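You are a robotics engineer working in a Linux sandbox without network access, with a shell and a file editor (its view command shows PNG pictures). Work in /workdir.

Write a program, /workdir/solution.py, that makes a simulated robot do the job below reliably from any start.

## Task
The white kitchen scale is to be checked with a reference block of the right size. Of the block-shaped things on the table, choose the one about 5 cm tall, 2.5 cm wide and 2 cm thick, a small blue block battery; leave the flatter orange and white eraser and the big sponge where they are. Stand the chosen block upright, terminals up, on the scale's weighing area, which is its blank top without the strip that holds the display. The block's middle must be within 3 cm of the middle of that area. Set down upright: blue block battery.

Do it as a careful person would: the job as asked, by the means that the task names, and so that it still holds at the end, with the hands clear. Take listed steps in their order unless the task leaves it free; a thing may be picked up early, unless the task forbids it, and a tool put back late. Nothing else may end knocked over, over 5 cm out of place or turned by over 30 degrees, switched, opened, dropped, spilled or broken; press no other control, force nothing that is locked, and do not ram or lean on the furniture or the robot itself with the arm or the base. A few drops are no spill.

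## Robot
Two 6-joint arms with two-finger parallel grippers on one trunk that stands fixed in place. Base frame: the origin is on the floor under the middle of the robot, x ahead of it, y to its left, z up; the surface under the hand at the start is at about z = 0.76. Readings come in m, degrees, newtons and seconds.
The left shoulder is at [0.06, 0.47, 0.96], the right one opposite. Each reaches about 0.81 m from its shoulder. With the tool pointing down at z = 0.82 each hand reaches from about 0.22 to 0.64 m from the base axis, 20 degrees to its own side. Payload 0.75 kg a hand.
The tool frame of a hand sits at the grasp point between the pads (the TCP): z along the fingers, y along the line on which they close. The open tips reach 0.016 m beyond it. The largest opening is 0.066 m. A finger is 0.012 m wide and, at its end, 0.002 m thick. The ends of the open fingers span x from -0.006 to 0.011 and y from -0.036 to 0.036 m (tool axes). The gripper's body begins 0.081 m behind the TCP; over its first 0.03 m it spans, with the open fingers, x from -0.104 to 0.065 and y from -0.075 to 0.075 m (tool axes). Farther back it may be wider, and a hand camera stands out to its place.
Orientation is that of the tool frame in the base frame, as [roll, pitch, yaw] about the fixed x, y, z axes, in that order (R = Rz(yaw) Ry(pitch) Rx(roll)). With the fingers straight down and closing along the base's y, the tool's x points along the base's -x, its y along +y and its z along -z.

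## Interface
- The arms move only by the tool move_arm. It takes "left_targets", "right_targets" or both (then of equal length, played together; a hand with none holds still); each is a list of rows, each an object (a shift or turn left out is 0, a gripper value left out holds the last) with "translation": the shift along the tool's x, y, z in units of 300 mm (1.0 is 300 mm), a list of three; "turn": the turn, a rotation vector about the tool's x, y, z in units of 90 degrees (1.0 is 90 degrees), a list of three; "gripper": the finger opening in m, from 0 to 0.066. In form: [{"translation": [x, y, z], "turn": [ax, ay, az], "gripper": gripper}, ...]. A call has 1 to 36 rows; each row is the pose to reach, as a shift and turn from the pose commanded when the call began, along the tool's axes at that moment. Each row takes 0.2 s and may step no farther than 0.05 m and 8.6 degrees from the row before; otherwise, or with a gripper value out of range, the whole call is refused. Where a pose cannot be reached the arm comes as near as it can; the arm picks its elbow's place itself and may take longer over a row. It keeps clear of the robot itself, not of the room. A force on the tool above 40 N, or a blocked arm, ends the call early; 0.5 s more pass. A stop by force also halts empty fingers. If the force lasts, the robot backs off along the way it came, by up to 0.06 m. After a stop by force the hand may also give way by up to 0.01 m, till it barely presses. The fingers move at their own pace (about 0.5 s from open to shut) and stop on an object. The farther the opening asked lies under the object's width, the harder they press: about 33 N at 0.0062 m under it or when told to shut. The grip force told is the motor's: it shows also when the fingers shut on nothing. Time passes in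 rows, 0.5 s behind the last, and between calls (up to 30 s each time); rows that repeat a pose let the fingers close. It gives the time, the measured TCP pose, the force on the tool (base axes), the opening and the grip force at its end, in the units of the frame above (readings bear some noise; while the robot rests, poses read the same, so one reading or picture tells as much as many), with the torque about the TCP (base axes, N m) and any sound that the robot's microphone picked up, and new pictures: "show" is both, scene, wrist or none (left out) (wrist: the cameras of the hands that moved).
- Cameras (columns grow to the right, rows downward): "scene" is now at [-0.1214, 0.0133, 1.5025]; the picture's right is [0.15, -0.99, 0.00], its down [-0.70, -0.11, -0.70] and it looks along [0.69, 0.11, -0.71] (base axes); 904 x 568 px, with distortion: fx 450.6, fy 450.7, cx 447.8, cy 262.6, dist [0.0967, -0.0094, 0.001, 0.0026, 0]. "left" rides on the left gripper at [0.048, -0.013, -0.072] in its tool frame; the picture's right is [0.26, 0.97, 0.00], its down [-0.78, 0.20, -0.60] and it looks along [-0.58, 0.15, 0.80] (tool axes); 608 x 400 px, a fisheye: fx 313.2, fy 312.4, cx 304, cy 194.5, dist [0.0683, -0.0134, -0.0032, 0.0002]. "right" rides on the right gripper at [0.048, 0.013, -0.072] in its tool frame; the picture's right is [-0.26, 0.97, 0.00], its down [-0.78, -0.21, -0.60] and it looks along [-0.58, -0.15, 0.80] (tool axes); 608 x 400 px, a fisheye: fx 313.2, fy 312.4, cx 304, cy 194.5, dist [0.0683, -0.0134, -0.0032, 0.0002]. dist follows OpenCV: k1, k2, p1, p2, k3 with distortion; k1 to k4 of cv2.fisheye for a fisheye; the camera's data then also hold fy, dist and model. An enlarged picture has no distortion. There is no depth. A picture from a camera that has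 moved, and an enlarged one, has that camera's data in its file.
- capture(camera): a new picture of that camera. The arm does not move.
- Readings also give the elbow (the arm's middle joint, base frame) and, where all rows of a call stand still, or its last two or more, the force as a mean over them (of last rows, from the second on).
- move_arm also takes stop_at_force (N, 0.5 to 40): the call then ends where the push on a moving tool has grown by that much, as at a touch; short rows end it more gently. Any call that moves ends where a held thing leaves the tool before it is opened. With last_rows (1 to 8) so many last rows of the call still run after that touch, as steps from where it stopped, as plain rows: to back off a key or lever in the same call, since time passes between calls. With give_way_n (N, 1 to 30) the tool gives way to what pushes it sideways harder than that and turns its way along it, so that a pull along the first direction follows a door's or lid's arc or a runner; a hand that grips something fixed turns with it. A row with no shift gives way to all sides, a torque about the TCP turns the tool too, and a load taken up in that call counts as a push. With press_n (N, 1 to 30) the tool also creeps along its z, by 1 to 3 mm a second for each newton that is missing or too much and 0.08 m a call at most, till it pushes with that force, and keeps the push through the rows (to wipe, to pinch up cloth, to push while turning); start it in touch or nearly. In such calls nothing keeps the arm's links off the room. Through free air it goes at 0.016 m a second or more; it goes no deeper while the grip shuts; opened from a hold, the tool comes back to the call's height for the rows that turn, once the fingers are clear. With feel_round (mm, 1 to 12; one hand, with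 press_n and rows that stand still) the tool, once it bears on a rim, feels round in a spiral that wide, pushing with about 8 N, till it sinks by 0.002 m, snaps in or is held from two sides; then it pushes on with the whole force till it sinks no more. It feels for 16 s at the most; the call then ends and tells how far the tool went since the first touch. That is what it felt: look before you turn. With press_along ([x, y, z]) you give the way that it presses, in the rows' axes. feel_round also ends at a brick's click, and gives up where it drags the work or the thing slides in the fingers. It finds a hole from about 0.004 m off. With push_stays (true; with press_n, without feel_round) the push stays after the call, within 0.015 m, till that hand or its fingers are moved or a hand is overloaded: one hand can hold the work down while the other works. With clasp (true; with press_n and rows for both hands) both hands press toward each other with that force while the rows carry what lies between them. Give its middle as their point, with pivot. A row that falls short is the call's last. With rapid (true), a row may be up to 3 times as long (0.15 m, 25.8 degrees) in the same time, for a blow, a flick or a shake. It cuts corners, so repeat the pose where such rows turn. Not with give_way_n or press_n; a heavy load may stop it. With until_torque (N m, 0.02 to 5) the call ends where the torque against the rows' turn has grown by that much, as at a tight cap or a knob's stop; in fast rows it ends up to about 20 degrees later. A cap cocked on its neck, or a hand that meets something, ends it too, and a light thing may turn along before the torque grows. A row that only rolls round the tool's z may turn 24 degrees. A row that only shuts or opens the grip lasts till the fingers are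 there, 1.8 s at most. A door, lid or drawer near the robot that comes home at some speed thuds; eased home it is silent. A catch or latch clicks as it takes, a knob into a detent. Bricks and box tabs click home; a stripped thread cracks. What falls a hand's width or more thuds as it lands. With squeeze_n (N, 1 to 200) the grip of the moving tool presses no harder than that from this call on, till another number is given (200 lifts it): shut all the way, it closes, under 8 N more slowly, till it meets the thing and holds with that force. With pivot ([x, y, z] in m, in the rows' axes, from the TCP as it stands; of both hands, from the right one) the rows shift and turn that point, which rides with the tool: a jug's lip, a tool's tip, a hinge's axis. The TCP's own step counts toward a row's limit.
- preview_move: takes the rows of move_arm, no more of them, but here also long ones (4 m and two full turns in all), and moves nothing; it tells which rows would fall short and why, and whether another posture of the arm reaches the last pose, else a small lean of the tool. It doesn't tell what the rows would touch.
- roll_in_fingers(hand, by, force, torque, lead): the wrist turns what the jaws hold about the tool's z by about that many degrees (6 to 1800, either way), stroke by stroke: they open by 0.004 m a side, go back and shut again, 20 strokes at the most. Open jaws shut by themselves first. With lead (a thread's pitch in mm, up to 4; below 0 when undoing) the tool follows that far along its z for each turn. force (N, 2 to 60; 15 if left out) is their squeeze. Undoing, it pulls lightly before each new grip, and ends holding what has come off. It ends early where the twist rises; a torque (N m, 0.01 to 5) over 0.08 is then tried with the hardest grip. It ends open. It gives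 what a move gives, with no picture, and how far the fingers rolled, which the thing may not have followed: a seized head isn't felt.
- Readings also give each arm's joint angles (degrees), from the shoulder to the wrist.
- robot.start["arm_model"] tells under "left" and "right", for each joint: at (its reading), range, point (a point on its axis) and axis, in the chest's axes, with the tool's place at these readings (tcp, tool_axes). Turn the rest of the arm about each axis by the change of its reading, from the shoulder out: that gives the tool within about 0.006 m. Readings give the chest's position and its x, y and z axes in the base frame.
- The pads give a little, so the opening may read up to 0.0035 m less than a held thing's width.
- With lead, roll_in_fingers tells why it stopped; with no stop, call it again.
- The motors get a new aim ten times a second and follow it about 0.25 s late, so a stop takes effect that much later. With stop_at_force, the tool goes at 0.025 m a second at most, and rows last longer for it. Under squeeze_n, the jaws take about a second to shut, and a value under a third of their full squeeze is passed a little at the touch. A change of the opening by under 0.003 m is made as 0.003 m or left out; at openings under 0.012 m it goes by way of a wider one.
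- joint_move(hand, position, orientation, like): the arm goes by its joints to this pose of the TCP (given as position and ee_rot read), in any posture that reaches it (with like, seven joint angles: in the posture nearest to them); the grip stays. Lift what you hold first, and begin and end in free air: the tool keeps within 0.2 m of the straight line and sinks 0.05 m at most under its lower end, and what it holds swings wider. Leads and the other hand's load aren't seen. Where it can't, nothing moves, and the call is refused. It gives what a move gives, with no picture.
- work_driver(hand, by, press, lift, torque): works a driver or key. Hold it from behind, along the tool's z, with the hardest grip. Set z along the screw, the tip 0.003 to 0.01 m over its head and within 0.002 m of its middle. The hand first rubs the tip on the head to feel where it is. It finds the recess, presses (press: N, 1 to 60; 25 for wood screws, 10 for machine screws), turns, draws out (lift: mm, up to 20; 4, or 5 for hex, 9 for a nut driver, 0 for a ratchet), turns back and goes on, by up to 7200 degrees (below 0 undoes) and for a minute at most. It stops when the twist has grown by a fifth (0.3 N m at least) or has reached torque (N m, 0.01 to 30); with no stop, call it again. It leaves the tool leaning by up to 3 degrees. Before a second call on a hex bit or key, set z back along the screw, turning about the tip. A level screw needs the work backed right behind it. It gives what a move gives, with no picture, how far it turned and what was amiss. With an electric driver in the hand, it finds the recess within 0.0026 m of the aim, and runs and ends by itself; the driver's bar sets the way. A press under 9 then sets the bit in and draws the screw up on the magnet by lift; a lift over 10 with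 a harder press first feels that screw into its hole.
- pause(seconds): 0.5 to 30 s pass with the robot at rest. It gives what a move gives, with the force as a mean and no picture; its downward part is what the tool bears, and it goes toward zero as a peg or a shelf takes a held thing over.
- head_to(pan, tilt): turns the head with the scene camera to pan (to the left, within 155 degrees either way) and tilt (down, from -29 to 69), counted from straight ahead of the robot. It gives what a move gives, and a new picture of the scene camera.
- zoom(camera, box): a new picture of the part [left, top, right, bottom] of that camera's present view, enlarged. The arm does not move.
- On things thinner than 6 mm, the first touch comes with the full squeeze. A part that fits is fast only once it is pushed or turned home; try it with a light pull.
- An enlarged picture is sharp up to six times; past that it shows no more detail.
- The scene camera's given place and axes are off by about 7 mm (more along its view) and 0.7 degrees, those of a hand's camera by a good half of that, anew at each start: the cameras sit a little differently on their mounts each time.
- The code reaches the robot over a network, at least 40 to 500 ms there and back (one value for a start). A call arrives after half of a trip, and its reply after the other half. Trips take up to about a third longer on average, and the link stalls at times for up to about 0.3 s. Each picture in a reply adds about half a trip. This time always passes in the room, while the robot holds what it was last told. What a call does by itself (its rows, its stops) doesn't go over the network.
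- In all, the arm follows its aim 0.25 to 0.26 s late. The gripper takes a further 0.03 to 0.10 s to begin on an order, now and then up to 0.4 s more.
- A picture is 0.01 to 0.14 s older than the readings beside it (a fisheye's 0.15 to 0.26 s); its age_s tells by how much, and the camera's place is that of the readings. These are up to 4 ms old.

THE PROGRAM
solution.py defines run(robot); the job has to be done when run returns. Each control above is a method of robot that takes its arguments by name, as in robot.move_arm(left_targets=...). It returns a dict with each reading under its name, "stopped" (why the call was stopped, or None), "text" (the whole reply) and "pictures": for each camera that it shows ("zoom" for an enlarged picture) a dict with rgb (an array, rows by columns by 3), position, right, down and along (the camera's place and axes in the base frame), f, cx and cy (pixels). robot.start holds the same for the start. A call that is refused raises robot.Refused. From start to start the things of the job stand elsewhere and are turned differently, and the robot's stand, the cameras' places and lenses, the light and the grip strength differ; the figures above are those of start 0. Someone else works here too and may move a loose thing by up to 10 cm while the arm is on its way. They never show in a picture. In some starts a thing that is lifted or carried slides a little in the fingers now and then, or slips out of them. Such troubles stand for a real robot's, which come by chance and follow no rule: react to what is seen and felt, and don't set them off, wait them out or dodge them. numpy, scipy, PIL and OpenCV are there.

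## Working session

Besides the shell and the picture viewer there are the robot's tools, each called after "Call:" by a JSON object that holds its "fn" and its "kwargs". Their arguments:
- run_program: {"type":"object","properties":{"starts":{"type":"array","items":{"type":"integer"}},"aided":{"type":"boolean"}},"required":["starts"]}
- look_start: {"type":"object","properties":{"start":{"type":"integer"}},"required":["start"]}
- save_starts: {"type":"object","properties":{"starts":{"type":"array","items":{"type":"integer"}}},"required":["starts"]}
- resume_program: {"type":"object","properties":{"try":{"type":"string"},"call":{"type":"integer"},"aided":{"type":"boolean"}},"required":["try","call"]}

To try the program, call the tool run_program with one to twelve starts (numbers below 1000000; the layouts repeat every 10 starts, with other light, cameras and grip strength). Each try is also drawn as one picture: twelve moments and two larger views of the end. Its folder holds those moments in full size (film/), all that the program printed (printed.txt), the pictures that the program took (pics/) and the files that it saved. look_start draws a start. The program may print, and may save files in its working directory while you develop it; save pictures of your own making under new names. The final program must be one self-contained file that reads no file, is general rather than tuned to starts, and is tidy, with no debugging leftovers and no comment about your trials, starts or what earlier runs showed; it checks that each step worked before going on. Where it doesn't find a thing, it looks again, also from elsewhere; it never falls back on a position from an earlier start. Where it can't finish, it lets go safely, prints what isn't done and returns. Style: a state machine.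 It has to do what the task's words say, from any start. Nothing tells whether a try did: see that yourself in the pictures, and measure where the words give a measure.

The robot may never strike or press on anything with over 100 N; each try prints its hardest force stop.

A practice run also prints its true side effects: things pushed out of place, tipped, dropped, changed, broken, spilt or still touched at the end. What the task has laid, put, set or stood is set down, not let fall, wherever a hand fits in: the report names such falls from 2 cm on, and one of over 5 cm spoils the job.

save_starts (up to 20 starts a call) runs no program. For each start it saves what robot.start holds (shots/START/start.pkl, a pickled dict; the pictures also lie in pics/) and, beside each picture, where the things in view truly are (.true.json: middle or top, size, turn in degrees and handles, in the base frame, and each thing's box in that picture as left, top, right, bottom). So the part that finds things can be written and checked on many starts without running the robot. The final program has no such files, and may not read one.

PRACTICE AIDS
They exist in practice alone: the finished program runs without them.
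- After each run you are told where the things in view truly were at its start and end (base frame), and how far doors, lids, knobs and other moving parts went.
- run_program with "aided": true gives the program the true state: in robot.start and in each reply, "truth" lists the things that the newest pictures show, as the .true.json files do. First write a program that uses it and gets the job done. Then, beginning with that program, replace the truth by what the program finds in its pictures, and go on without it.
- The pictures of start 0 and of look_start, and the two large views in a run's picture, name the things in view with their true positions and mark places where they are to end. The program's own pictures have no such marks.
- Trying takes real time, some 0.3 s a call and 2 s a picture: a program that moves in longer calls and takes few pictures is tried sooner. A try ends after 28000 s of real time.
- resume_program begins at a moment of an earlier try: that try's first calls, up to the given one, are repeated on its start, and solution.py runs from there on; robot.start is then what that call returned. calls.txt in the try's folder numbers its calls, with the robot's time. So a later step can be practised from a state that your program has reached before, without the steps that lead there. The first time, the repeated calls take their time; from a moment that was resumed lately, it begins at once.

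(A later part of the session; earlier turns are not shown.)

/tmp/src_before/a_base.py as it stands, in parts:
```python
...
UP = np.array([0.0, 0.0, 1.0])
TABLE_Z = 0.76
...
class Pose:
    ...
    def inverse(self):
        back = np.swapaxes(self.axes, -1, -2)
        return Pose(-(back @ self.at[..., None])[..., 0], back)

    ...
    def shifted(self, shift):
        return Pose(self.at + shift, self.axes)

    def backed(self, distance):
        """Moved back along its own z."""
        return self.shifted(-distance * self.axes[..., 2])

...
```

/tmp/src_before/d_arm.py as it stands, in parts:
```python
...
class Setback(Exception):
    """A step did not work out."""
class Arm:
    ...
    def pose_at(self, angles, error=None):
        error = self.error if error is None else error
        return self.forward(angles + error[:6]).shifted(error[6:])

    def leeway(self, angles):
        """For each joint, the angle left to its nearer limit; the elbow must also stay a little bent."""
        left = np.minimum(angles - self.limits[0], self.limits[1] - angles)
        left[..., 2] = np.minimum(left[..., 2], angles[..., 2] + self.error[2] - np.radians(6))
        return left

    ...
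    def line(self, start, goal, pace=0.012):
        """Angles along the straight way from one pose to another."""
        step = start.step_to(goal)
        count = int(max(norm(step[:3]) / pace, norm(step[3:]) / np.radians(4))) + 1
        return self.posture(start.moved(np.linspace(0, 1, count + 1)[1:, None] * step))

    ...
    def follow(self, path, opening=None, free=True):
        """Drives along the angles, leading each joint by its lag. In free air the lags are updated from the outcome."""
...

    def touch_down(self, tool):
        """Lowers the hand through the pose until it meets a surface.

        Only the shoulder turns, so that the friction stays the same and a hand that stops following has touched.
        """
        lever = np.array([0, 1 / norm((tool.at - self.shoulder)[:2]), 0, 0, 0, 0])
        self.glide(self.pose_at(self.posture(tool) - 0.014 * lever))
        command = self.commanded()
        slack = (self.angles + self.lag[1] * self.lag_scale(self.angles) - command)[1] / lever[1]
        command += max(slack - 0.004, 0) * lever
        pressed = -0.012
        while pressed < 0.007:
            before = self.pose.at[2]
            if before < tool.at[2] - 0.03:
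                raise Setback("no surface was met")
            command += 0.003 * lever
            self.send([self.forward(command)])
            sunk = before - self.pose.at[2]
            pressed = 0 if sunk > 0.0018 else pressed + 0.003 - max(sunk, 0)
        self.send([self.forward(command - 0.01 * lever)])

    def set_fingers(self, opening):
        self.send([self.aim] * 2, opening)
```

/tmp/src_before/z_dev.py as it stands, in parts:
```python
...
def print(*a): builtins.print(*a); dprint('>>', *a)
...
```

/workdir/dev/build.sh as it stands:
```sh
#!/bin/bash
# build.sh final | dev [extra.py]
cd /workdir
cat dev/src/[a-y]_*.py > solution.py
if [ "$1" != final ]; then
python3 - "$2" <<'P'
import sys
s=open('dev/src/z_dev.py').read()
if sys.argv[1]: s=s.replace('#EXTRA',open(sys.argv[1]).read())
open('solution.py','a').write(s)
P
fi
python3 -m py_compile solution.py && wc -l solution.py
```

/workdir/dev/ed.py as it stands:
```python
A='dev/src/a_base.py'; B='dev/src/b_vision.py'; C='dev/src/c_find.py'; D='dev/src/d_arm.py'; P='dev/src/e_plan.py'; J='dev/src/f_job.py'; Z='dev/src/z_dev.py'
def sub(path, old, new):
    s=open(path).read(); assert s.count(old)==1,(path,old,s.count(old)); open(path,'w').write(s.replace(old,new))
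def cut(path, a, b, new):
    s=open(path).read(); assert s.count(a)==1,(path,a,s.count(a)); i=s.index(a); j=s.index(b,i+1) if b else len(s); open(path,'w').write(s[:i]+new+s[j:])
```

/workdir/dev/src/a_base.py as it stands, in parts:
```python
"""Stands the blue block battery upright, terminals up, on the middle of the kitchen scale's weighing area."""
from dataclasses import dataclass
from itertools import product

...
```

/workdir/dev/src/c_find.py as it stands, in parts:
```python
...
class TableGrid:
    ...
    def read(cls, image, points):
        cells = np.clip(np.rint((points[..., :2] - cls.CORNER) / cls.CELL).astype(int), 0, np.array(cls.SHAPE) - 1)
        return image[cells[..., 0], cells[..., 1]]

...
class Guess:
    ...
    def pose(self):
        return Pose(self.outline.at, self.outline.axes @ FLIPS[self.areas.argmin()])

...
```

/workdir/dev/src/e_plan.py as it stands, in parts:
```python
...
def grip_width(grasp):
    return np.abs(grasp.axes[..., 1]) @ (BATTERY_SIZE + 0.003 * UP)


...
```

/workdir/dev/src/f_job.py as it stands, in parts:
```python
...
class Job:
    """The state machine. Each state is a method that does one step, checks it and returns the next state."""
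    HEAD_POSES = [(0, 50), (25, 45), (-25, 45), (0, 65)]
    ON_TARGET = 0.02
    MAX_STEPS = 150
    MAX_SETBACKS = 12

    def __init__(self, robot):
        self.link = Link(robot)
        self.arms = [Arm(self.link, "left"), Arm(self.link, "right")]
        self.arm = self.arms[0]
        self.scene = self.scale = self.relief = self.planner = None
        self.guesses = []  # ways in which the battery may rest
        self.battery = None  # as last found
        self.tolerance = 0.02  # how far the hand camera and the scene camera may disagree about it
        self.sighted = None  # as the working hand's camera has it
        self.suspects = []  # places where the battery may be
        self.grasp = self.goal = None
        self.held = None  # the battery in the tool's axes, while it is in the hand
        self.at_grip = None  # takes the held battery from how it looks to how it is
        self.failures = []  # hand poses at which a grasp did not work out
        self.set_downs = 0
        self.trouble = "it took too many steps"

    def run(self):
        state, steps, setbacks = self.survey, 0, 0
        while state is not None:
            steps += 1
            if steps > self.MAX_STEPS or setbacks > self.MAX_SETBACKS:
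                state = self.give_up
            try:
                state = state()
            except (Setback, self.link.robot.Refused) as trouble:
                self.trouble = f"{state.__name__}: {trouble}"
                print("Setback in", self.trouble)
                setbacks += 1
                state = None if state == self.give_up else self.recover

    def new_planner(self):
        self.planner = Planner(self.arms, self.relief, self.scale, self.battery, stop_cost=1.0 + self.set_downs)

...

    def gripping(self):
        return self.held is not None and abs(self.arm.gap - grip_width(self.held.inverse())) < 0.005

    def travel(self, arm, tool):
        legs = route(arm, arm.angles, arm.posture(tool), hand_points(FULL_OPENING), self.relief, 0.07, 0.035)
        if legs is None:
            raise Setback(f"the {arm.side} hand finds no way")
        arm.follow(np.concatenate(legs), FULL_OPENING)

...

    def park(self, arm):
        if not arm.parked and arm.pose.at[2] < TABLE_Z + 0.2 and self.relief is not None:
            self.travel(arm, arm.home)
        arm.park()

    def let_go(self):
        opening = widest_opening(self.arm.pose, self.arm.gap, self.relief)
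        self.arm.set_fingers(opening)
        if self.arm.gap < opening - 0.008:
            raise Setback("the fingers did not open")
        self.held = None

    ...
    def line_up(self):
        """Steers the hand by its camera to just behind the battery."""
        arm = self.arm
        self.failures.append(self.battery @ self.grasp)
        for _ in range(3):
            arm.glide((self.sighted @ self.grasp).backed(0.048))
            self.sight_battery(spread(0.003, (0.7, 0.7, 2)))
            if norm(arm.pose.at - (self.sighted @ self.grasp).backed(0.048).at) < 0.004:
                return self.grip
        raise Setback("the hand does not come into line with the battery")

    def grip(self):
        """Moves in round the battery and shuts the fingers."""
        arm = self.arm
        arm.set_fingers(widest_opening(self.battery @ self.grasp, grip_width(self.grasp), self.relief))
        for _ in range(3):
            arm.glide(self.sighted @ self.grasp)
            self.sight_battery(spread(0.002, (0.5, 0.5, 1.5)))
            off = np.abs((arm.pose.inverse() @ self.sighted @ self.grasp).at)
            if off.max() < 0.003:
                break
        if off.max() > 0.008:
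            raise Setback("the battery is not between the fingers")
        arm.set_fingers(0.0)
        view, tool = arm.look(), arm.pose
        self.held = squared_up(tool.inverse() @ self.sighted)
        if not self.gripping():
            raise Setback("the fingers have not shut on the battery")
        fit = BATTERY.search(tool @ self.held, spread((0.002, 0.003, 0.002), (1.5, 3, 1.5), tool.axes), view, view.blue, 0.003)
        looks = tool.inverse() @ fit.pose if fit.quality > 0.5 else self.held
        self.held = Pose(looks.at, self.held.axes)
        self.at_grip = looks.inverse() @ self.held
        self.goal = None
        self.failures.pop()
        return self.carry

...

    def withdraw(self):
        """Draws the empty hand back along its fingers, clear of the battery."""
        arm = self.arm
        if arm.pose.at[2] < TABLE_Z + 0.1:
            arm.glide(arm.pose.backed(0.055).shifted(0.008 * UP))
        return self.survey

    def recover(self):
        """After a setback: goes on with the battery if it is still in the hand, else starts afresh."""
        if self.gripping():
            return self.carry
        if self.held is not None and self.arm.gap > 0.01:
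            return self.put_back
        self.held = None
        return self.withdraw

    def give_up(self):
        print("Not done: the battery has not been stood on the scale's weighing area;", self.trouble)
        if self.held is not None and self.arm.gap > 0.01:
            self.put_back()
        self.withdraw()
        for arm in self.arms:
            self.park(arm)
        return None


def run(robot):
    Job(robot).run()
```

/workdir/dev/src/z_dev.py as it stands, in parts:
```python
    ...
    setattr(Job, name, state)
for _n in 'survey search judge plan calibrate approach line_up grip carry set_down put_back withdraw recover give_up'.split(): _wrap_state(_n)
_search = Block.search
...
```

```bash
cd /workdir; cat dev/src/b_vision.py dev/src/c_find.py
```

```text
# ---------------------------------------------------------------- vision

class View:
    """A picture with its camera, and maps of how battery-blue and how white each pixel is."""

    def __init__(self, picture, correction=None):
        self.picture = picture
        self.camera = Pose(np.array(picture["position"], float),
                           np.array([picture["right"], picture["down"], picture["along"]], float).T)
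        if correction is not None:
            self.camera = correction @ self.camera
        self.colour = smooth = cv2.GaussianBlur(picture["rgb"].astype(np.float32), (0, 0), 0.9)
        red, green, blue = np.log(smooth + 16).transpose(2, 0, 1)
        self.light = green
        self.cool = blue - red
        table = (self.cool > 0.4) & (self.cool < 1.2) & (smooth[..., 1] > 70)

        def beyond(values, reference, usual):
            return values - (np.median(values[reference]) if reference.mean() > 0.01 else usual)

        matt = beyond(blue - green - 0.1 * (green - red), table, 0.28)
        glossy = beyond(blue - green - 0.5 * (green - red), table, 0.12)
        self.tone = np.where(self.cool > 0.25, np.maximum(matt, glossy), np.minimum(matt, -0.1))
        # From sheen to deep shade the table's colour keeps to one curve; the battery's lies on its violet side.
        curve = 0.52 * (1 - np.exp(-np.maximum(green - red, 0) / 0.38))
        violet = beyond(blue - green - curve, table & (smooth[..., 2] < 245), 0.0)
        self.blue = ramp(violet, -0.01, 0.13) * ramp(self.cool, 0.15, 0.3) * ramp(smooth[..., 2], 25, 50)
        self.white = ramp(np.abs(self.cool), 0.5, 0.2) * ramp(smooth[..., 1], 50, 100)
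        self.dark = ramp(smooth.max(axis=2), 70, 45)

    def project(self, points):
        picture = self.picture
        x, y, z = np.moveaxis((points - self.camera.at) @ self.camera.axes, -1, 0)
        x, y = x / np.maximum(z, 1e-4), y / np.maximum(z, 1e-4)
        k = picture.get("dist")
        if picture.get("model") == "fisheye":
            radius = np.maximum(np.hypot(x, y), 1e-9)
            angle = np.arctan(radius)
            gain = angle * np.polyval([*k[::-1], 1], angle ** 2) / radius
            x, y = x * gain, y * gain
        elif k is not None:
            square = np.minimum(x * x + y * y, 3.0)
            gain = np.polyval([k[4], k[1], k[0], 1], square)
            x, y = (x * gain + 2 * k[2] * x * y + k[3] * (square + 2 * x * x),
                    y * gain + 2 * k[3] * x * y + k[2] * (square + 2 * y * y))
        return np.stack([picture["cx"] + picture["f"] * x, picture["cy"] + picture.get("fy", picture["f"]) * y], -1)

    def sample(self, image, points):
        """The map's values where the points are seen; NaN outside the picture."""
        pixels = self.project(points).astype(np.float32)
        values = cv2.remap(image, pixels.reshape(-1, pixels.shape[-2], 2), None, cv2.INTER_LINEAR,
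                           borderMode=cv2.BORDER_CONSTANT, borderValue=np.nan)
        return values.reshape(pixels.shape[:-1] + image.shape[2:])


@dataclass(frozen=True)
class Fit:
    pose: Pose
    seen: float  # share of the outline that lies in the picture
    matched: float  # share of that on which the picture has an edge
    information: np.ndarray

    @property
    def quality(self):
        return self.seen * self.matched


class Block:
    """A box with rounded edges whose outline is fitted to a map on which it stands out."""

    def __init__(self, size, rounding, corner, spacing):
        points, tangents, faces = [], [], []
        for axis, sign_a, sign_b in product(range(3), (-1, 1), (-1, 1)):
            along, a, b = np.roll(np.eye(3), -axis, axis=0) * [[1], [sign_a], [sign_b]]
            reach = size[axis] / 2 - corner
            for t in np.linspace(-reach, reach, int(max(0, 2 * reach / spacing + 1))):
                points.append(t * along + (a + b) * (size / 2 - rounding[axis]))
                tangents.append(along)
                faces.append((a, b))
        self.points, self.tangents, self.faces = np.array(points), np.array(tangents), np.array(faces)
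        self.rounding = self.tangents @ np.array(rounding)[:, None]

    def outline(self, pose, view):
        """Points on the edges, their outward directions in the picture, and weights that are zero off the outline."""
        rays = unit(self.points - pose.inverse().place(view.camera.at[None]))
        facing = (self.faces * rays[..., None, :]).sum(-1) < 0
        across = np.cross(self.tangents, rays)
        weights = norm(across, axis=-1) * (facing[..., 0] != facing[..., 1])
        outward = unit(across) * np.sign((across * self.faces.sum(1)).sum(-1, keepdims=True))
        return pose.place(self.points + self.rounding * outward), outward @ np.swapaxes(pose.axes, -1, -2), weights

    def contrast(self, poses, view, image, width):
        """For each pose, how much more the map shows just inside the outline than just outside it."""
        points, outward, weights = self.outline(poses, view)
        step = sum(view.sample(image, points - part * outward) - view.sample(image, points + part * outward)
                   for part in (width / 3, width))
        return (np.nan_to_num(step) * weights).sum(-1) / weights.sum(-1) / 2

    def edges(self, pose, view, image, reach):
        """Looks across the outline, as far as reach, for the place where the map falls."""
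        points, outward, weights = self.outline(pose, view)
        on = weights > 0
        points, outward, weights = points[on], outward[on], weights[on]
        pixel = norm(pose.at - view.camera.at) / view.picture["f"]
        pace = max(0.7 * pixel, reach / 14)
        half = int(np.ceil(reach / pace)) + 3
        offsets = pace * np.arange(-half, half + 1)
        probes = points[:, None] + offsets[:, None] * outward[:, None]
        profile, colour = view.sample(image, probes), view.sample(view.colour, probes)
        seen = ~np.isnan(profile[:, half - 3:half + 4]).any(axis=1)
        fall = sum(share * (profile[:, 3 - k:2 * half - 2 - k] - profile[:, 3 + k:2 * half - 2 + k])
                   for k, share in ((1, 0.4), (2, 0.35), (3, 0.25)))
        fall, offsets = np.maximum(np.nan_to_num(fall), 0), offsets[3:-3]
        best = np.argmax(fall * (1 - 0.4 * (offsets / offsets[-1]) ** 2), axis=1)
        change = np.nan_to_num(norm(colour[:, 4:-2] - colour[:, 2:-4], axis=-1))
        peak = change ** 4 * (np.abs(np.arange(len(offsets)) - best[:, None]) <= 3) + 1e-12
        strength = ramp(fall[np.arange(len(best)), best], 0.12, 0.35) * seen
        return points, outward, peak @ offsets / peak.sum(1), strength, weights, seen

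    def refine(self, pose, prior, freedom, view, image, reach):
        """Draws the outline onto the edges, with the pose held near the prior one by the given spread."""
        noise = 0.0002 + 0.6 * norm(pose.at - view.camera.at) / view.picture["f"]
        stiffness = np.linalg.inv(freedom @ freedom.T)
        for share in (1, 1, 0.6, 0.4, 0.3, 0.3):
            points, outward, offsets, strength, weights, seen = self.edges(pose, view, image, max(reach * share, 4 * noise))
            slope = np.c_[outward, np.cross(points - pose.at, outward)]
            step = np.zeros(6)
            for tolerance in np.maximum(reach * share * np.array([0.6, 0.3, 0.15]), 1.5 * noise):
                agreement = 1 / (1 + ((offsets - slope @ step) / tolerance) ** 2) ** 2
                weighted = slope.T * (strength * weights * agreement) / (2 * noise) ** 2
                information = weighted @ slope
                step = np.linalg.solve(information + stiffness, weighted @ offsets + stiffness @ pose.step_to(prior))
            pose = pose.moved(step)
        close = np.abs(offsets - slope @ step) < 2.5 * noise
        return Fit(pose, weights @ seen / weights.sum(), weights @ (strength * close) / max(weights @ seen, 1e-9), information)

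    def search(self, prior, freedom, view, image, width):
        """The best fit near the prior pose: tries poses all over the spread, narrows down, then refines."""
        draws = np.random.default_rng(0).normal(size=(900, 6))
        kept = np.zeros((1, 6))
        for scatter, probe in ((1.1, 2 * width), (0.35, width), (0.15, width / 2)):
            tried = np.r_[kept, kept[np.arange(len(draws)) % len(kept)] + scatter * draws]
            score = self.contrast(prior.moved(tried @ freedom.T), view, image, probe) - 0.004 * (tried ** 2).sum(1)
            kept = tried[np.argsort(-score)[:12]]
        fits = [self.refine(prior.moved(freedom @ start), prior, freedom, view, image, 1.5 * width) for start in kept[:3]]
        return max(fits, key=lambda fit: fit.quality)


BATTERY = Block(BATTERY_SIZE, rounding=(0.001, 0.001, 0.0026), corner=0.0025, spacing=0.0025)
PLATE = Block(np.r_[SCALE_SIZE[:2], SCALE_PLATE], rounding=(0.001, 0.001, 0.0), corner=0.022, spacing=0.008)
FLIPS = [np.eye(3)] + [turn_about(axis, np.pi) for axis in range(3)]
RESTS = [np.eye(3), turn_about(0, -np.pi / 2), turn_about(1, np.pi / 2)]  # standing, lying flat, lying on edge


class TableGrid:
    """Square cells over the part of the table that the arms can reach."""
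    CELL = 0.002
    CORNER = np.array([0.16, -0.56])
    SHAPE = (320, 560)

    @classmethod
    def points(cls, height):
        cells = np.moveaxis(np.indices(cls.SHAPE), 0, -1)
        return np.dstack([cls.CORNER + cls.CELL * cells, np.full(cls.SHAPE, TABLE_Z + height)])

    @classmethod
    def read(cls, image, points):
        cells = np.clip(np.rint((points[..., :2] - cls.CORNER) / cls.CELL).astype(int), 0, np.array(cls.SHAPE) - 1)
        return image[cells[..., 0], cells[..., 1]]

    @classmethod
    def disc(cls, radius):
        return cv2.getStructuringElement(cv2.MORPH_ELLIPSE, (2 * round(radius / cls.CELL) + 1,) * 2)


def slid_to_height(pose, view, z):
    """The pose moved along its line of sight to the given height."""
    ray = pose.at - view.camera.at
    return pose.shifted(ray * (z - pose.at[2]) / ray[2])


def levelled(pose):
    return Pose(pose.at, turn_about(2, np.arctan2(pose.axes[1, 0], pose.axes[0, 0])))


def is_blank(view, scale):
    """Whether what can be seen of the weighing area has one colour all over."""
    points = scale.place(np.array(list(product(np.linspace(-0.05, 0.08, 24), np.linspace(-0.07, 0.07, 24), [0]))))
    colour = np.log(view.sample(view.colour, points)[view.sample(view.dark, points) < 0.1] + 16)
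    hue = colour - colour.mean(-1, keepdims=True)
    return len(hue) > 100 and np.mean(norm(hue - np.median(hue, axis=0), axis=-1) < 0.045) > 0.72


def find_scale(view, known=None):
    """The pose of the scale's top plate, or None. A known pose is kept unless one near it suits the picture better."""
    points = TableGrid.points(SCALE_SIZE[2])[::2, ::2] - UP * SCALE_PLATE / 2
    white = np.nan_to_num(view.sample((view.white - 0.5) * (1 - view.dark), points))
    cells = np.moveaxis(np.mgrid[-40:41, -40:41], 0, -1) * 2 * TableGrid.CELL
    turns = turn_about(2, np.radians(np.arange(0, 180, 6))) @ (np.eye(3) if known is None else known.axes)
    scores = []
    for axes in turns:
        beyond = (np.abs(cells @ axes[:2, :2]) - SCALE_SIZE[:2] / 2).max(-1)
        inside, ring = beyond < 0, (beyond > 0) & (beyond < 0.014)
        scores.append(cv2.filter2D(white, -1, inside / inside.sum() - ring / ring.sum(), borderType=cv2.BORDER_CONSTANT))
    scores = np.array(scores)
    if known is not None:
        distance = norm(points - known.at, axis=-1)
        scores[:, distance > 0.13] = 0
        if scores.max() < scores[0, distance < 0.009].max(initial=0) + 0.05:
            return known
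    turn, row, column = np.unravel_index(scores.argmax(), scores.shape)
    rough = Pose(points[row, column], turns[turn])
    fit = PLATE.search(rough, spread((0.008, 0.008, 0.006), (0.4, 0.4, 3)), view, view.white, 0.004)
    scale = levelled(slid_to_height(fit.pose, view, rough.at[2]))
    ends = [scale, Pose(scale.at, scale.axes @ FLIPS[3])]
    if known is None:
        strip = np.array([[x, y, SCALE_PLATE / 2] for x in np.linspace(-0.093, -0.079, 5)
                          for y in np.r_[np.linspace(-0.026, 0.026, 12), np.linspace(-0.061, -0.049, 5)]])
        scale = min(ends, key=lambda end: np.percentile(view.sample(view.light, end.place(strip)), 60))
    else:
        scale = max(ends, key=lambda end: end.axes[:, 0] @ known.axes[:, 0])
    return scale if fit.quality > (0.6 if known is None else 0.3) and is_blank(view, scale) else None


def pan_middle(scale):
    return scale.at + PAN_OFFSET * scale.axes[:, 0] + UP * SCALE_PLATE / 2


class Relief:
    """How high the things on the table stand, apart from the battery."""
    LOW, TALL = 0.012, 0.033

    def __init__(self, view, scale):
        def footprint(mask, height, least):
            foot, top = (view.sample(mask.astype(np.float32), TableGrid.points(z)) > 0.5 for z in (0, height))
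            return cv2.morphologyEx((foot & top).astype(np.uint8), cv2.MORPH_OPEN, TableGrid.disc(least / 2))

        coloured = (view.tone < -0.55) | (view.cool < -0.55)
        _, labels, stats, _ = cv2.connectedComponentsWithStats(footprint(view.tone < -0.09, self.LOW, 0.012))
        small = (stats[labels, cv2.CC_STAT_AREA] * TableGrid.CELL ** 2 < 0.006) & (labels > 0)
        tall = cv2.morphologyEx(footprint(coloured, self.TALL, 0.012), cv2.MORPH_CLOSE, TableGrid.disc(0.02))
        tall = cv2.morphologyEx(tall, cv2.MORPH_OPEN, TableGrid.disc(0.012))
        self.others = np.max([0.002 * (labels > 0), self.LOW * (small | footprint(coloured, self.LOW, 0.012)),
                              self.TALL * tall], axis=0)
        self.put_scale(scale)

    def put_scale(self, scale):
        inside = (np.abs(scale.inverse().place(TableGrid.points(0))[..., :2]) < SCALE_SIZE[:2] / 2).all(-1)
        self.heights = np.maximum(self.others, SCALE_SIZE[2] * inside).astype(np.float32)
        self.near = cv2.dilate(self.heights, TableGrid.disc(0.004))
        self.wide = np.mean([cv2.dilate(self.heights, TableGrid.disc(r)) for r in (0.008, 0.012, 0.018)], axis=0)

    @staticmethod
    def room(points, heights):
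        """How far the points are above the things under them."""
        return points[..., 2] - TABLE_Z - TableGrid.read(heights, points)

    def support(self, points):
        """The height of the surface on which a thing over these points rests; low patches may be mere marks."""
        heights = TableGrid.read(self.heights, points)
        return float(np.max(heights * ~np.isclose(heights, self.LOW)))

    def uphill(self, point):
        """The heading in which a step rises near the point, or None."""
        headings = np.linspace(0, 2 * np.pi, 48, endpoint=False)
        heights = TableGrid.read(self.heights, point + 0.035 * turn_about(2, headings)[..., 0])
        return np.arctan2(heights @ np.sin(headings), heights @ np.cos(headings)) if np.ptp(heights) > 0.008 else None


def rest_height(axes):
    """How high the battery's middle is over its lowest point."""
    return np.abs(axes[..., 2, :]) @ BATTERY_SIZE / 2


def alike_axes(one, other):
    """Whether two orientations of the battery are the same but for the side that its label is on."""
    cosines = (one * other).sum(-2)
    return np.minimum(np.abs(cosines[..., 0]), cosines[..., 2]) > 0.97


def settled(pose, view, floor):
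    """The battery's pose moved along its line of sight until it touches a surface of this height."""
    return slid_to_height(pose, view, TABLE_Z + floor + rest_height(pose.axes))


def mismatch(outline, view, spot):
    """For each flip of the pose, the area round the spot that differs from a battery with terminals and label."""
    sight = unit(spot - view.camera.at)
    across = unit(np.cross(sight, view.camera.axes[:, 1]))
    pace = 0.0008
    cells = np.moveaxis(np.mgrid[-46:47, -46:47], 0, -1) * pace
    points = spot + cells @ np.array([across, np.cross(sight, across)])
    colour = (100 * np.log(np.nan_to_num(view.sample(view.colour, points)) / 24 + 1)).astype(np.uint8)
    speck = ramp(cv2.absdiff(colour, cv2.medianBlur(colour, 13)).max(-1).ravel().astype(float), 6, 26)
    marks = ramp(cv2.morphologyEx(colour[..., 0], cv2.MORPH_TOPHAT, np.ones((11, 11))).ravel().astype(float), 20, 45)
    pale = np.maximum(ramp(view.sample(view.tone, points).ravel(), -0.01, -0.1), marks)
    blue = ramp(view.sample(view.blue, points).ravel(), 0.3, 0.8) * (1 - marks)
    half = BATTERY_SIZE / 2
    areas = []
    for pose in (Pose(outline.at, outline.axes @ flip) for flip in FLIPS):
        eye = pose.inverse().place(view.camera.at[None])[0]
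        rays = (points.reshape(-1, 3) - view.camera.at) @ pose.axes + 1e-9
        crossings = np.array([(-half - eye) / rays, (half - eye) / rays])
        enter, leave = crossings.min(0).max(-1), crossings.max(0).min(-1)
        body = enter < leave
        x, y, z = (eye + enter[:, None] * rays).T
        label = body & (y < 1e-6 - half[1])
        cost = np.where(body, 0.5 * (1 - blue) + 0.5 * pale, blue ** 2)
        cost = np.where(label & (np.abs(x) < 0.009) & (z > -0.016) & (z < 0.004), 0.25 - 0.5 * pale, cost)
        cost = np.where(label & (np.abs(x) < 0.0112) & (z > 0.0115) & (z < 0.0175), blue + 0.3 * (1 - pale), cost)
        for (middle, inner, outer), rise in product(((-0.00635, 0, 0.0028), (0.00635, 0.0026, 0.004)), (1, 2, 3)):
            depth = (half[2] + 0.001 * rise - eye[2]) / rays[:, 2]
            radius = norm(eye[:2] + depth[:, None] * rays[:, :2] - [middle, 0], axis=1)
            metal = (radius < outer) & (~body | (depth < enter))
            cost = np.where(metal, 0.3 - 1.5 * speck, cost)
            if rise == 3 and eye[2] > half[2]:
                cost = np.where(metal & (radius > inner), 0.3 + 0.5 * blue - 1.5 * np.maximum(speck, pale * body), cost)
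        areas.append(np.nansum(cost) * pace ** 2)
    return np.array(areas)


def blue_spots(view, count):
    """Places where the picture has a blue patch of about the battery's size, the best first."""
    points = TableGrid.points(0.02)
    blue = np.nan_to_num(view.sample(ramp(view.blue, 0.3, 0.8) * (1 - view.dark), points))
    blue = cv2.morphologyEx(cv2.morphologyEx(blue, cv2.MORPH_OPEN, TableGrid.disc(0.002)), cv2.MORPH_CLOSE, TableGrid.disc(0.008))
    score = cv2.GaussianBlur(blue, (0, 0), 0.011 / TableGrid.CELL) - cv2.GaussianBlur(blue, (0, 0), 0.03 / TableGrid.CELL)
    peaks = (score == cv2.dilate(score, TableGrid.disc(0.02))) & (score > 0.08)
    return points[peaks][np.argsort(-score[peaks])[:count]]


@dataclass
class Guess:
    """A way in which the battery may rest, with the mismatch that each of its flips has gathered in the pictures."""
    outline: Pose
    areas: np.ndarray
    tilt_doubt: float

    @property
    def pose(self):
        return Pose(self.outline.at, self.outline.axes @ FLIPS[self.areas.argmin()])

    def spread(self, shift):
        return spread(shift, (self.tilt_doubt, self.tilt_doubt, self.tilt_doubt + 2.5))

    def __lt__(self, other):
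        return self.areas.min() < other.areas.min()


def fits_near(view, spot, orientations, floor, tilt_doubt):
    """The best few fits of the battery near the spot, begun from these orientations over a surface of this height."""
    shifts = np.array(list(product(np.linspace(-0.016, 0.016, 9), np.linspace(-0.009, 0.009, 7), [0])))
    freedom = spread((0.012, 0.012, 0.004), (tilt_doubt, tilt_doubt, 20))
    fits = []
    for axes in orientations:
        middle = settled(Pose(spot, axes), view, floor)
        tried = Pose(middle.at + shifts, np.repeat([axes], len(shifts), axis=0))
        prior = tried[BATTERY.contrast(tried, view, view.blue, 0.005).argmax()]
        fits.append(BATTERY.refine(prior, prior, freedom, view, view.blue, 0.004))
    return sorted((fit for fit in fits if fit.quality > 0.4), key=lambda fit: -fit.quality)[:4]


def guess_battery(view, spot, relief):
    """The ways in which a battery may rest that looks as the picture does at the spot, the likeliest first."""
    angles = np.radians(np.arange(0, 180, 18))
    around = spot + 0.03 * np.r_[np.eye(3), -np.eye(3)]
    floors = [0.0] + [floor for floor in (SCALE_SIZE[2], Relief.TALL) if relief.support(around) > floor - 0.004]
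    guesses = []
    for rest, floor in product(RESTS, floors):
        rivals = []
        for fit in fits_near(view, spot, turn_about(2, angles) @ rest, floor, 0.7):
            pose = slid_to_height(fit.pose, view, TABLE_Z + floor + rest_height(rest))
            if abs(relief.support(pose.place(0.3 * BATTERY_CORNERS)) - floor) < 0.004:
                rivals.append(Guess(pose, mismatch(fit.pose, view, spot), 0.7))
        guesses += sorted(rivals)[:1]
    uphill = relief.uphill(spot)
    for rest in [] if uphill is None else (RESTS[0], RESTS[1], turn_about(2, np.pi / 2)):
        fits = fits_near(view, spot, turn_about(2, uphill) @ turn_about(1, angles + 0.15) @ rest, 0.0, 10)
        guesses += sorted(Guess(settled(fit.pose, view, 0.0), mismatch(fit.pose, view, spot) + 0.00008, 8)
                          for fit in fits if np.abs(fit.pose.axes[2]).max() < 0.985)[:2]
    least = min((guess.areas.min() for guess in guesses), default=np.inf)
    return sorted(guess for guess in guesses if least < 0.0004 and guess.areas.min() < least + 0.00025)[:5]
```

```bash
cd /workdir; ls runs | tail -30; grep -v "fit \|guesses" runs/018_start14/out.txt | cut -c1-220 | tail -60; python3 - <<'P'
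import pickle,numpy as np
s=pickle.load(open('shots/0/start.pkl','rb'))
print(s['arm_model']['right']['range'], s['arm_model']['left']['range'])
P
```

```text
011_start11
011_start5
011_start9
012_start11
012_start2
012_start3
012_start4
012_start7
012_start9
013_start0
013_start1
013_start5
013_start6
014_start0
014_start2
014_start3
014_start4
014_start6
014_start7
015_start10
015_start14
015_start15
015_start2
015_start3
015_start8
018_start13
018_start14
018_start16
018_start17
018_start2
   tilt 45 cam-low w 26 at [ 0.   9.9 12.9] err [ 0.8 -0.5  0.1 -0.9  0.6  0.1] [-0.   7.6 -0. ]
     move n=29 z=824.9 e=[-2.9  0.6 -3.1] dq=[-0.2 -0.9  2.2 -0.6 -1.3 -0.7]
[approach] t=144.2 cpu=0.4 left q=[-67, 75, 29, 37, 102, -126] gap=0.066 bat=[404, 116, 768] x-30 z[-0.5, -0.86, 0.0] T[0.344, 0.095, 0.769] y-30.0 t90
   tilt 45 cam-low w 26 at [ 0.   9.9 12.9] err [ 0.8 -0.5  0.1 -0.9  0.6  0.1] [-0.   7.6 -0. ]
>> Setback in approach: the hand camera does not see the battery where it was
[recover] t=144.2 cpu=0.0 left q=[-67, 75, 29, 37, 102, -126] gap=0.066 bat=[404, 116, 768] x-30 z[-0.5, -0.86, 0.0] T[0.344, 0.095, 0.769] y-30.0 t90
     move n=6 z=824.9 e=[ 21.6  27.7 -46.8] dq=[  2.9 -10.2  29.6  -3.5 -17.2 -10. ]
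[withdraw] t=144.2 cpu=0.0 left q=[-67, 75, 29, 37, 102, -126] gap=0.066 bat=[404, 116, 768] x-30 z[-0.5, -0.86, 0.0] T[0.344, 0.095, 0.769] y-30.0 t90
>> Setback in withdraw: the way is out of the arm's reach
[recover] t=144.2 cpu=0.0 left q=[-67, 75, 29, 37, 102, -126] gap=0.066 bat=[404, 116, 768] x-30 z[-0.5, -0.86, 0.0] T[0.344, 0.095, 0.769] y-30.0 t90
     move n=6 z=824.9 e=[ 21.6  27.7 -46.8] dq=[  2.9 -10.2  29.6  -3.5 -17.2 -10. ]
[withdraw] t=144.2 cpu=0.0 left q=[-67, 75, 29, 37, 102, -126] gap=0.066 bat=[404, 116, 768] x-30 z[-0.5, -0.86, 0.0] T[0.344, 0.095, 0.769] y-30.0 t90
>> Setback in withdraw: the way is out of the arm's reach
[recover] t=144.2 cpu=0.0 left q=[-67, 75, 29, 37, 102, -126] gap=0.066 bat=[404, 116, 768] x-30 z[-0.5, -0.86, 0.0] T[0.344, 0.095, 0.769] y-30.0 t90
     move n=6 z=824.9 e=[ 21.6  27.7 -46.8] dq=[  2.9 -10.2  29.6  -3.5 -17.2 -10. ]
[withdraw] t=144.2 cpu=0.0 left q=[-67, 75, 29, 37, 102, -126] gap=0.066 bat=[404, 116, 768] x-30 z[-0.5, -0.86, 0.0] T[0.344, 0.095, 0.769] y-30.0 t90
>> Setback in withdraw: the way is out of the arm's reach
[recover] t=144.2 cpu=0.0 left q=[-67, 75, 29, 37, 102, -126] gap=0.066 bat=[404, 116, 768] x-30 z[-0.5, -0.86, 0.0] T[0.344, 0.095, 0.769] y-30.0 t90
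     move n=6 z=824.9 e=[ 21.6  27.7 -46.8] dq=[  2.9 -10.2  29.6  -3.5 -17.2 -10. ]
[withdraw] t=144.2 cpu=0.0 left q=[-67, 75, 29, 37, 102, -126] gap=0.066 bat=[404, 116, 768] x-30 z[-0.5, -0.86, 0.0] T[0.344, 0.095, 0.769] y-30.0 t90
>> Setback in withdraw: the way is out of the arm's reach
[recover] t=144.2 cpu=0.0 left q=[-67, 75, 29, 37, 102, -126] gap=0.066 bat=[404, 116, 768] x-30 z[-0.5, -0.86, 0.0] T[0.344, 0.095, 0.769] y-30.0 t90
     move n=6 z=824.9 e=[ 21.6  27.7 -46.8] dq=[  2.9 -10.2  29.6  -3.5 -17.2 -10. ]
[withdraw] t=144.2 cpu=0.0 left q=[-67, 75, 29, 37, 102, -126] gap=0.066 bat=[404, 116, 768] x-30 z[-0.5, -0.86, 0.0] T[0.344, 0.095, 0.769] y-30.0 t90
>> Setback in withdraw: the way is out of the arm's reach
[recover] t=144.2 cpu=0.0 left q=[-67, 75, 29, 37, 102, -126] gap=0.066 bat=[404, 116, 768] x-30 z[-0.5, -0.86, 0.0] T[0.344, 0.095, 0.769] y-30.0 t90
     move n=6 z=824.9 e=[ 21.6  27.7 -46.8] dq=[  2.9 -10.2  29.6  -3.5 -17.2 -10. ]
[withdraw] t=144.2 cpu=0.0 left q=[-67, 75, 29, 37, 102, -126] gap=0.066 bat=[404, 116, 768] x-30 z[-0.5, -0.86, 0.0] T[0.344, 0.095, 0.769] y-30.0 t90
>> Setback in withdraw: the way is out of the arm's reach
[recover] t=144.2 cpu=0.0 left q=[-67, 75, 29, 37, 102, -126] gap=0.066 bat=[404, 116, 768] x-30 z[-0.5, -0.86, 0.0] T[0.344, 0.095, 0.769] y-30.0 t90
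     move n=6 z=824.9 e=[ 21.6  27.7 -46.8] dq=[  2.9 -10.2  29.6  -3.5 -17.2 -10. ]
[withdraw] t=144.2 cpu=0.0 left q=[-67, 75, 29, 37, 102, -126] gap=0.066 bat=[404, 116, 768] x-30 z[-0.5, -0.86, 0.0] T[0.344, 0.095, 0.769] y-30.0 t90
>> Setback in withdraw: the way is out of the arm's reach
[recover] t=144.2 cpu=0.0 left q=[-67, 75, 29, 37, 102, -126] gap=0.066 bat=[404, 116, 768] x-30 z[-0.5, -0.86, 0.0] T[0.344, 0.095, 0.769] y-30.0 t90
     move n=6 z=824.9 e=[ 21.6  27.7 -46.8] dq=[  2.9 -10.2  29.6  -3.5 -17.2 -10. ]
[withdraw] t=144.2 cpu=0.0 left q=[-67, 75, 29, 37, 102, -126] gap=0.066 bat=[404, 116, 768] x-30 z[-0.5, -0.86, 0.0] T[0.344, 0.095, 0.769] y-30.0 t90
>> Setback in withdraw: the way is out of the arm's reach
[recover] t=144.2 cpu=0.0 left q=[-67, 75, 29, 37, 102, -126] gap=0.066 bat=[404, 116, 768] x-30 z[-0.5, -0.86, 0.0] T[0.344, 0.095, 0.769] y-30.0 t90
     move n=6 z=824.9 e=[ 21.6  27.7 -46.8] dq=[  2.9 -10.2  29.6  -3.5 -17.2 -10. ]
[withdraw] t=144.2 cpu=0.0 left q=[-67, 75, 29, 37, 102, -126] gap=0.066 bat=[404, 116, 768] x-30 z[-0.5, -0.86, 0.0] T[0.344, 0.095, 0.769] y-30.0 t90
>> Setback in withdraw: the way is out of the arm's reach
[recover] t=144.2 cpu=0.0 left q=[-67, 75, 29, 37, 102, -126] gap=0.066 bat=[404, 116, 768] x-30 z[-0.5, -0.86, 0.0] T[0.344, 0.095, 0.769] y-30.0 t90
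     move n=6 z=824.9 e=[ 21.6  27.7 -46.8] dq=[  2.9 -10.2  29.6  -3.5 -17.2 -10. ]
[withdraw] t=144.2 cpu=0.0 left q=[-67, 75, 29, 37, 102, -126] gap=0.066 bat=[404, 116, 768] x-30 z[-0.5, -0.86, 0.0] T[0.344, 0.095, 0.769] y-30.0 t90
>> Setback in withdraw: the way is out of the arm's reach
[recover] t=144.2 cpu=0.0 left q=[-67, 75, 29, 37, 102, -126] gap=0.066 bat=[404, 116, 768] x-30 z[-0.5, -0.86, 0.0] T[0.344, 0.095, 0.769] y-30.0 t90
     move n=6 z=824.9 e=[ 21.6  27.7 -46.8] dq=[  2.9 -10.2  29.6  -3.5 -17.2 -10. ]
[withdraw] t=144.2 cpu=0.0 left q=[-67, 75, 29, 37, 102, -126] gap=0.066 bat=[404, 116, 768] x-30 z[-0.5, -0.86, 0.0] T[0.344, 0.095, 0.769] y-30.0 t90
>> Setback in withdraw: the way is out of the arm's reach
[recover] t=144.2 cpu=0.0 left q=[-67, 75, 29, 37, 102, -126] gap=0.066 bat=[404, 116, 768] x-30 z[-0.5, -0.86, 0.0] T[0.344, 0.095, 0.769] y-30.0 t90
     move n=6 z=824.9 e=[ 21.6  27.7 -46.8] dq=[  2.9 -10.2  29.6  -3.5 -17.2 -10. ]
[withdraw] t=144.2 cpu=0.0 left q=[-67, 75, 29, 37, 102, -126] gap=0.066 bat=[404, 116, 768] x-30 z[-0.5, -0.86, 0.0] T[0.344, 0.095, 0.769] y-30.0 t90
>> Setback in withdraw: the way is out of the arm's reach
>> Not done: the battery has not been stood on the scale's weighing area; withdraw: the way is out of the arm's reach
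     move n=6 z=824.9 e=[ 21.6  27.7 -46.8] dq=[  2.9 -10.2  29.6  -3.5 -17.2 -10. ]
[withdraw] t=144.2 cpu=0.0 left q=[-67, 75, 29, 37, 102, -126] gap=0.066 bat=[404, 116, 768] x-30 z[-0.5, -0.86, 0.0] T[0.344, 0.095, 0.769] y-30.0 t90
[give_up] t=144.2 cpu=0.0 left q=[-67, 75, 29, 37, 102, -126] gap=0.066 bat=[404, 116, 768] x-30 z[-0.5, -0.86, 0.0] T[0.344, 0.095, 0.769] y-30.0 t90
>> Setback in give_up: the way is out of the arm's reach
left lag [[-0.15, -6.19, -0.73, -0.16, 0.1, 0.01], [0.2, 0.17, -0.5, 0.02, 0.12, 0.31]]
right lag [[-0.08, -5.6, -1.04, -0.1, -0.13, 0.01], [0.11, -0.66, -0.23, 0.24, 0.4, 0.17]]
[[-175.0, 175.0], [-104.0, 70.0], [0.0, 0.0], [2.0, 178.0], [-175.0, 175.0], [-105.0, 126.0], [-175.0, 175.0]] [[-175.0, 175.0], [-104.0, 70.0], [0.0, 0.0], [2.0, 178.0], [-175.0, 175.0], [-105.0, 126.0], [-175.0, 175.0]]
```

```bash
cd /workdir; cat > /tmp/e.py <<'P'
exec(open('dev/ed.py').read())
sub(A, "from dataclasses import dataclass\n", "from contextlib import suppress\nfrom dataclasses import dataclass\n")
sub(D, '''    def touch_down(self, tool):''', '''    def draw_back(self, distance):
        """Moves the hand back along its fingers, by the distance or as far as the arm reaches."""
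        path = self.line(self.pose, self.pose.backed(distance).shifted(0.008 * UP))
        path = path[np.logical_and.accumulate(self.leeway(path).min(axis=1) > 0)]
        if len(path):
            self.follow(path)

    def rise(self, height):
        """Turns the shoulder alone, which is possible from any posture, until the hand is at this height."""
        path = self.angles - np.outer(np.radians(np.arange(2, 40, 2)), [0, 1, 0, 0, 0, 0])
        self.follow(path[:1 + np.argmax(self.pose_at(path).at[:, 2] > height)])

    def touch_down(self, tool):''')
cut(J, "    def run(self):", "    def new_planner", '''    def run(self):
        state, steps, setbacks = self.survey, 0, 0
        while state is not None:
            steps += 1
            if steps > self.MAX_STEPS:
                state, self.trouble = self.give_up, "it took too many steps"
            try:
                state = state()
            except self.troubles as trouble:
                self.failed, self.trouble = state, f"{state.__name__}: {trouble}"
                print("Setback in", self.trouble)
                setbacks += 1
                state = self.give_up if setbacks > self.MAX_SETBACKS else self.recover

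''')
sub(J, '''        self.trouble = "it took too many steps"

''', '''        self.troubles = (Setback, robot.Refused)
        self.failed = self.trouble = None  # the state of the last setback, and what went wrong

''')
cut(J, "    def park(self, arm):", "    def let_go", '''    def park(self, arm):
        if not arm.parked and arm.pose.at[2] < self.FREE_AIR and self.relief is not None:
            try:
                self.travel(arm, arm.home)
            except Setback:
                arm.rise(self.FREE_AIR)
        arm.park()

''')
sub(J, "    ON_TARGET = 0.02\n", "    FREE_AIR = TABLE_Z + 0.2\n    ON_TARGET = 0.02\n")
sub(J, '''    def gripping(self):
        return self.held is not None and abs(self.arm.gap - grip_width(self.held.inverse())) < 0.005
''', '''    def loaded(self):
        """Whether the shut fingers have anything between them."""
        return self.held is not None and self.arm.gap > 0.01

    def gripping(self):
        """Whether they are as far apart as the battery is wide."""
        return self.loaded() and abs(self.arm.gap - grip_width(self.held.inverse())) < 0.005
''')
cut(J, "    def withdraw(self):", "def run(robot)", '''    def withdraw(self):
        """Draws the empty hand back along its fingers, clear of the battery."""
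        if self.arm.pose.at[2] < TABLE_Z + 0.1:
            self.arm.draw_back(0.055)
        return self.survey

    def recover(self):
        """After a setback: goes on with the battery if it is still in the hand, else starts afresh."""
        if self.loaded():
            return self.carry if self.gripping() else self.put_back
        self.held = None
        return self.survey if self.failed == self.withdraw else self.withdraw

    def give_up(self):
        """Says what is not done, sets down what is held and takes the hands away."""
        print("Not done: the battery has not been stood on the scale's weighing area;", self.trouble)
        for step in (self.put_back, self.put_back, self.let_go):
            with suppress(*self.troubles):
                if self.loaded():
                    step()
        with suppress(*self.troubles):
            self.withdraw()
        for arm in self.arms:
            with suppress(*self.troubles):
                self.park(arm)
        return None


''')
P
python3 /tmp/e.py && dev/build.sh dev && cat dev/sum.py | head -40
```

```text
1398 solution.py
import sys,glob,re
for d in sorted(glob.glob(f'/workdir/runs/{sys.argv[1]}_start*'),key=lambda s:int(s.split('start')[1])):
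    if len(sys.argv)>2 and d.split('start')[1] not in sys.argv[2:]: continue
    T=open(d+'/out.txt').read().split('\n'); print('==',d.split('/')[-1])
    seq=[]; prev=None
    for i,l in enumerate(T):
        m=re.match(r'\[(\w+)\] t=([\d.]+) cpu=([\d.]+) (\w+) q=(\[.*?\]) gap=(\S+) bat=(.*)',l)
        if m:
            s=m.group(1); seq.append(s[:4])
            if s=='judge': print('  judge',m.group(2),m.group(7)[:110])
            if s=='grip': print('  grip',m.group(4),m.group(5),tilt,m.group(6),m.group(7).split('T')[-1])
            if s=='carry': lastq=m.group(5)
        elif l.startswith('STAGED') or (l.startswith('     guesses') and '|' in l and 'g' in sys.argv[0:1]+[x for x in __import__('os').environ.get('V','')]): print('  ',l.strip()[:150])
        elif l.startswith('   tilt'): tilt=l.split(' err')[0].strip()
        elif l.startswith('     touch'): print('  ',lastq,re.sub(r'\[.*\] Fz',lambda m:str(m.group(0).count(',')+1)+' steps Fz',l.strip()))
        elif l.startswith(('>>','Trace','  File')) or 'Error' in l: print('  ',l[:170])
    print('  ',' '.join(seq)[:400])
```

```bash
cd /workdir; cat > /tmp/e.py <<'P'
exec(open('dev/ed.py').read())
sub(D, "self.follow(path[:1 + np.argmax(self.pose_at(path).at[:, 2] > height)])", "self.follow(path[:1 + np.sum(self.pose_at(path).at[:, 2] < height)])")
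sub(J, '''                return self.grip
        raise Setback("the hand does not come''', '''                return self.close_in
        raise Setback("the hand does not come''')
sub(J, '''    def grip(self):
        """Moves in round the battery and shuts the fingers."""
''', '''    def close_in(self):
        """Steers the open fingers to either side of the battery."""
''')
sub(J, '''            raise Setback("the battery is not between the fingers")
        arm.set_fingers(0.0)
''', '''            raise Setback("the battery is not between the fingers")
        return self.grip

    def grip(self):
        """Shuts the fingers, and notes how the battery sits in them."""
        arm = self.arm
        arm.set_fingers(0.0)
''')
sub(J, '''        if self.loaded():
            return self.carry if''', '''        if self.failed == self.grip and self.arm.gap > 0.01:
            self.let_go()
        if self.loaded():
            return self.carry if''')
sub(Z, "line_up grip carry", "line_up close_in grip carry")
P
python3 /tmp/e.py && dev/build.sh dev; grep -n "free=\|free)" dev/src/*.py | head
```

```text
1405 solution.py
dev/src/d_arm.py:184:    def follow(self, path, opening=None, free=True):
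dev/src/d_arm.py:229:    def glide(self, goal, opening=None, free=True):
dev/src/d_arm.py:230:        self.follow(self.line(self.pose, goal), opening, free)
dev/src/z_dev.py:51:def _f(self, path, opening=None, free=True):
dev/src/z_dev.py:52:    try: _follow(self, path, opening, free)
```

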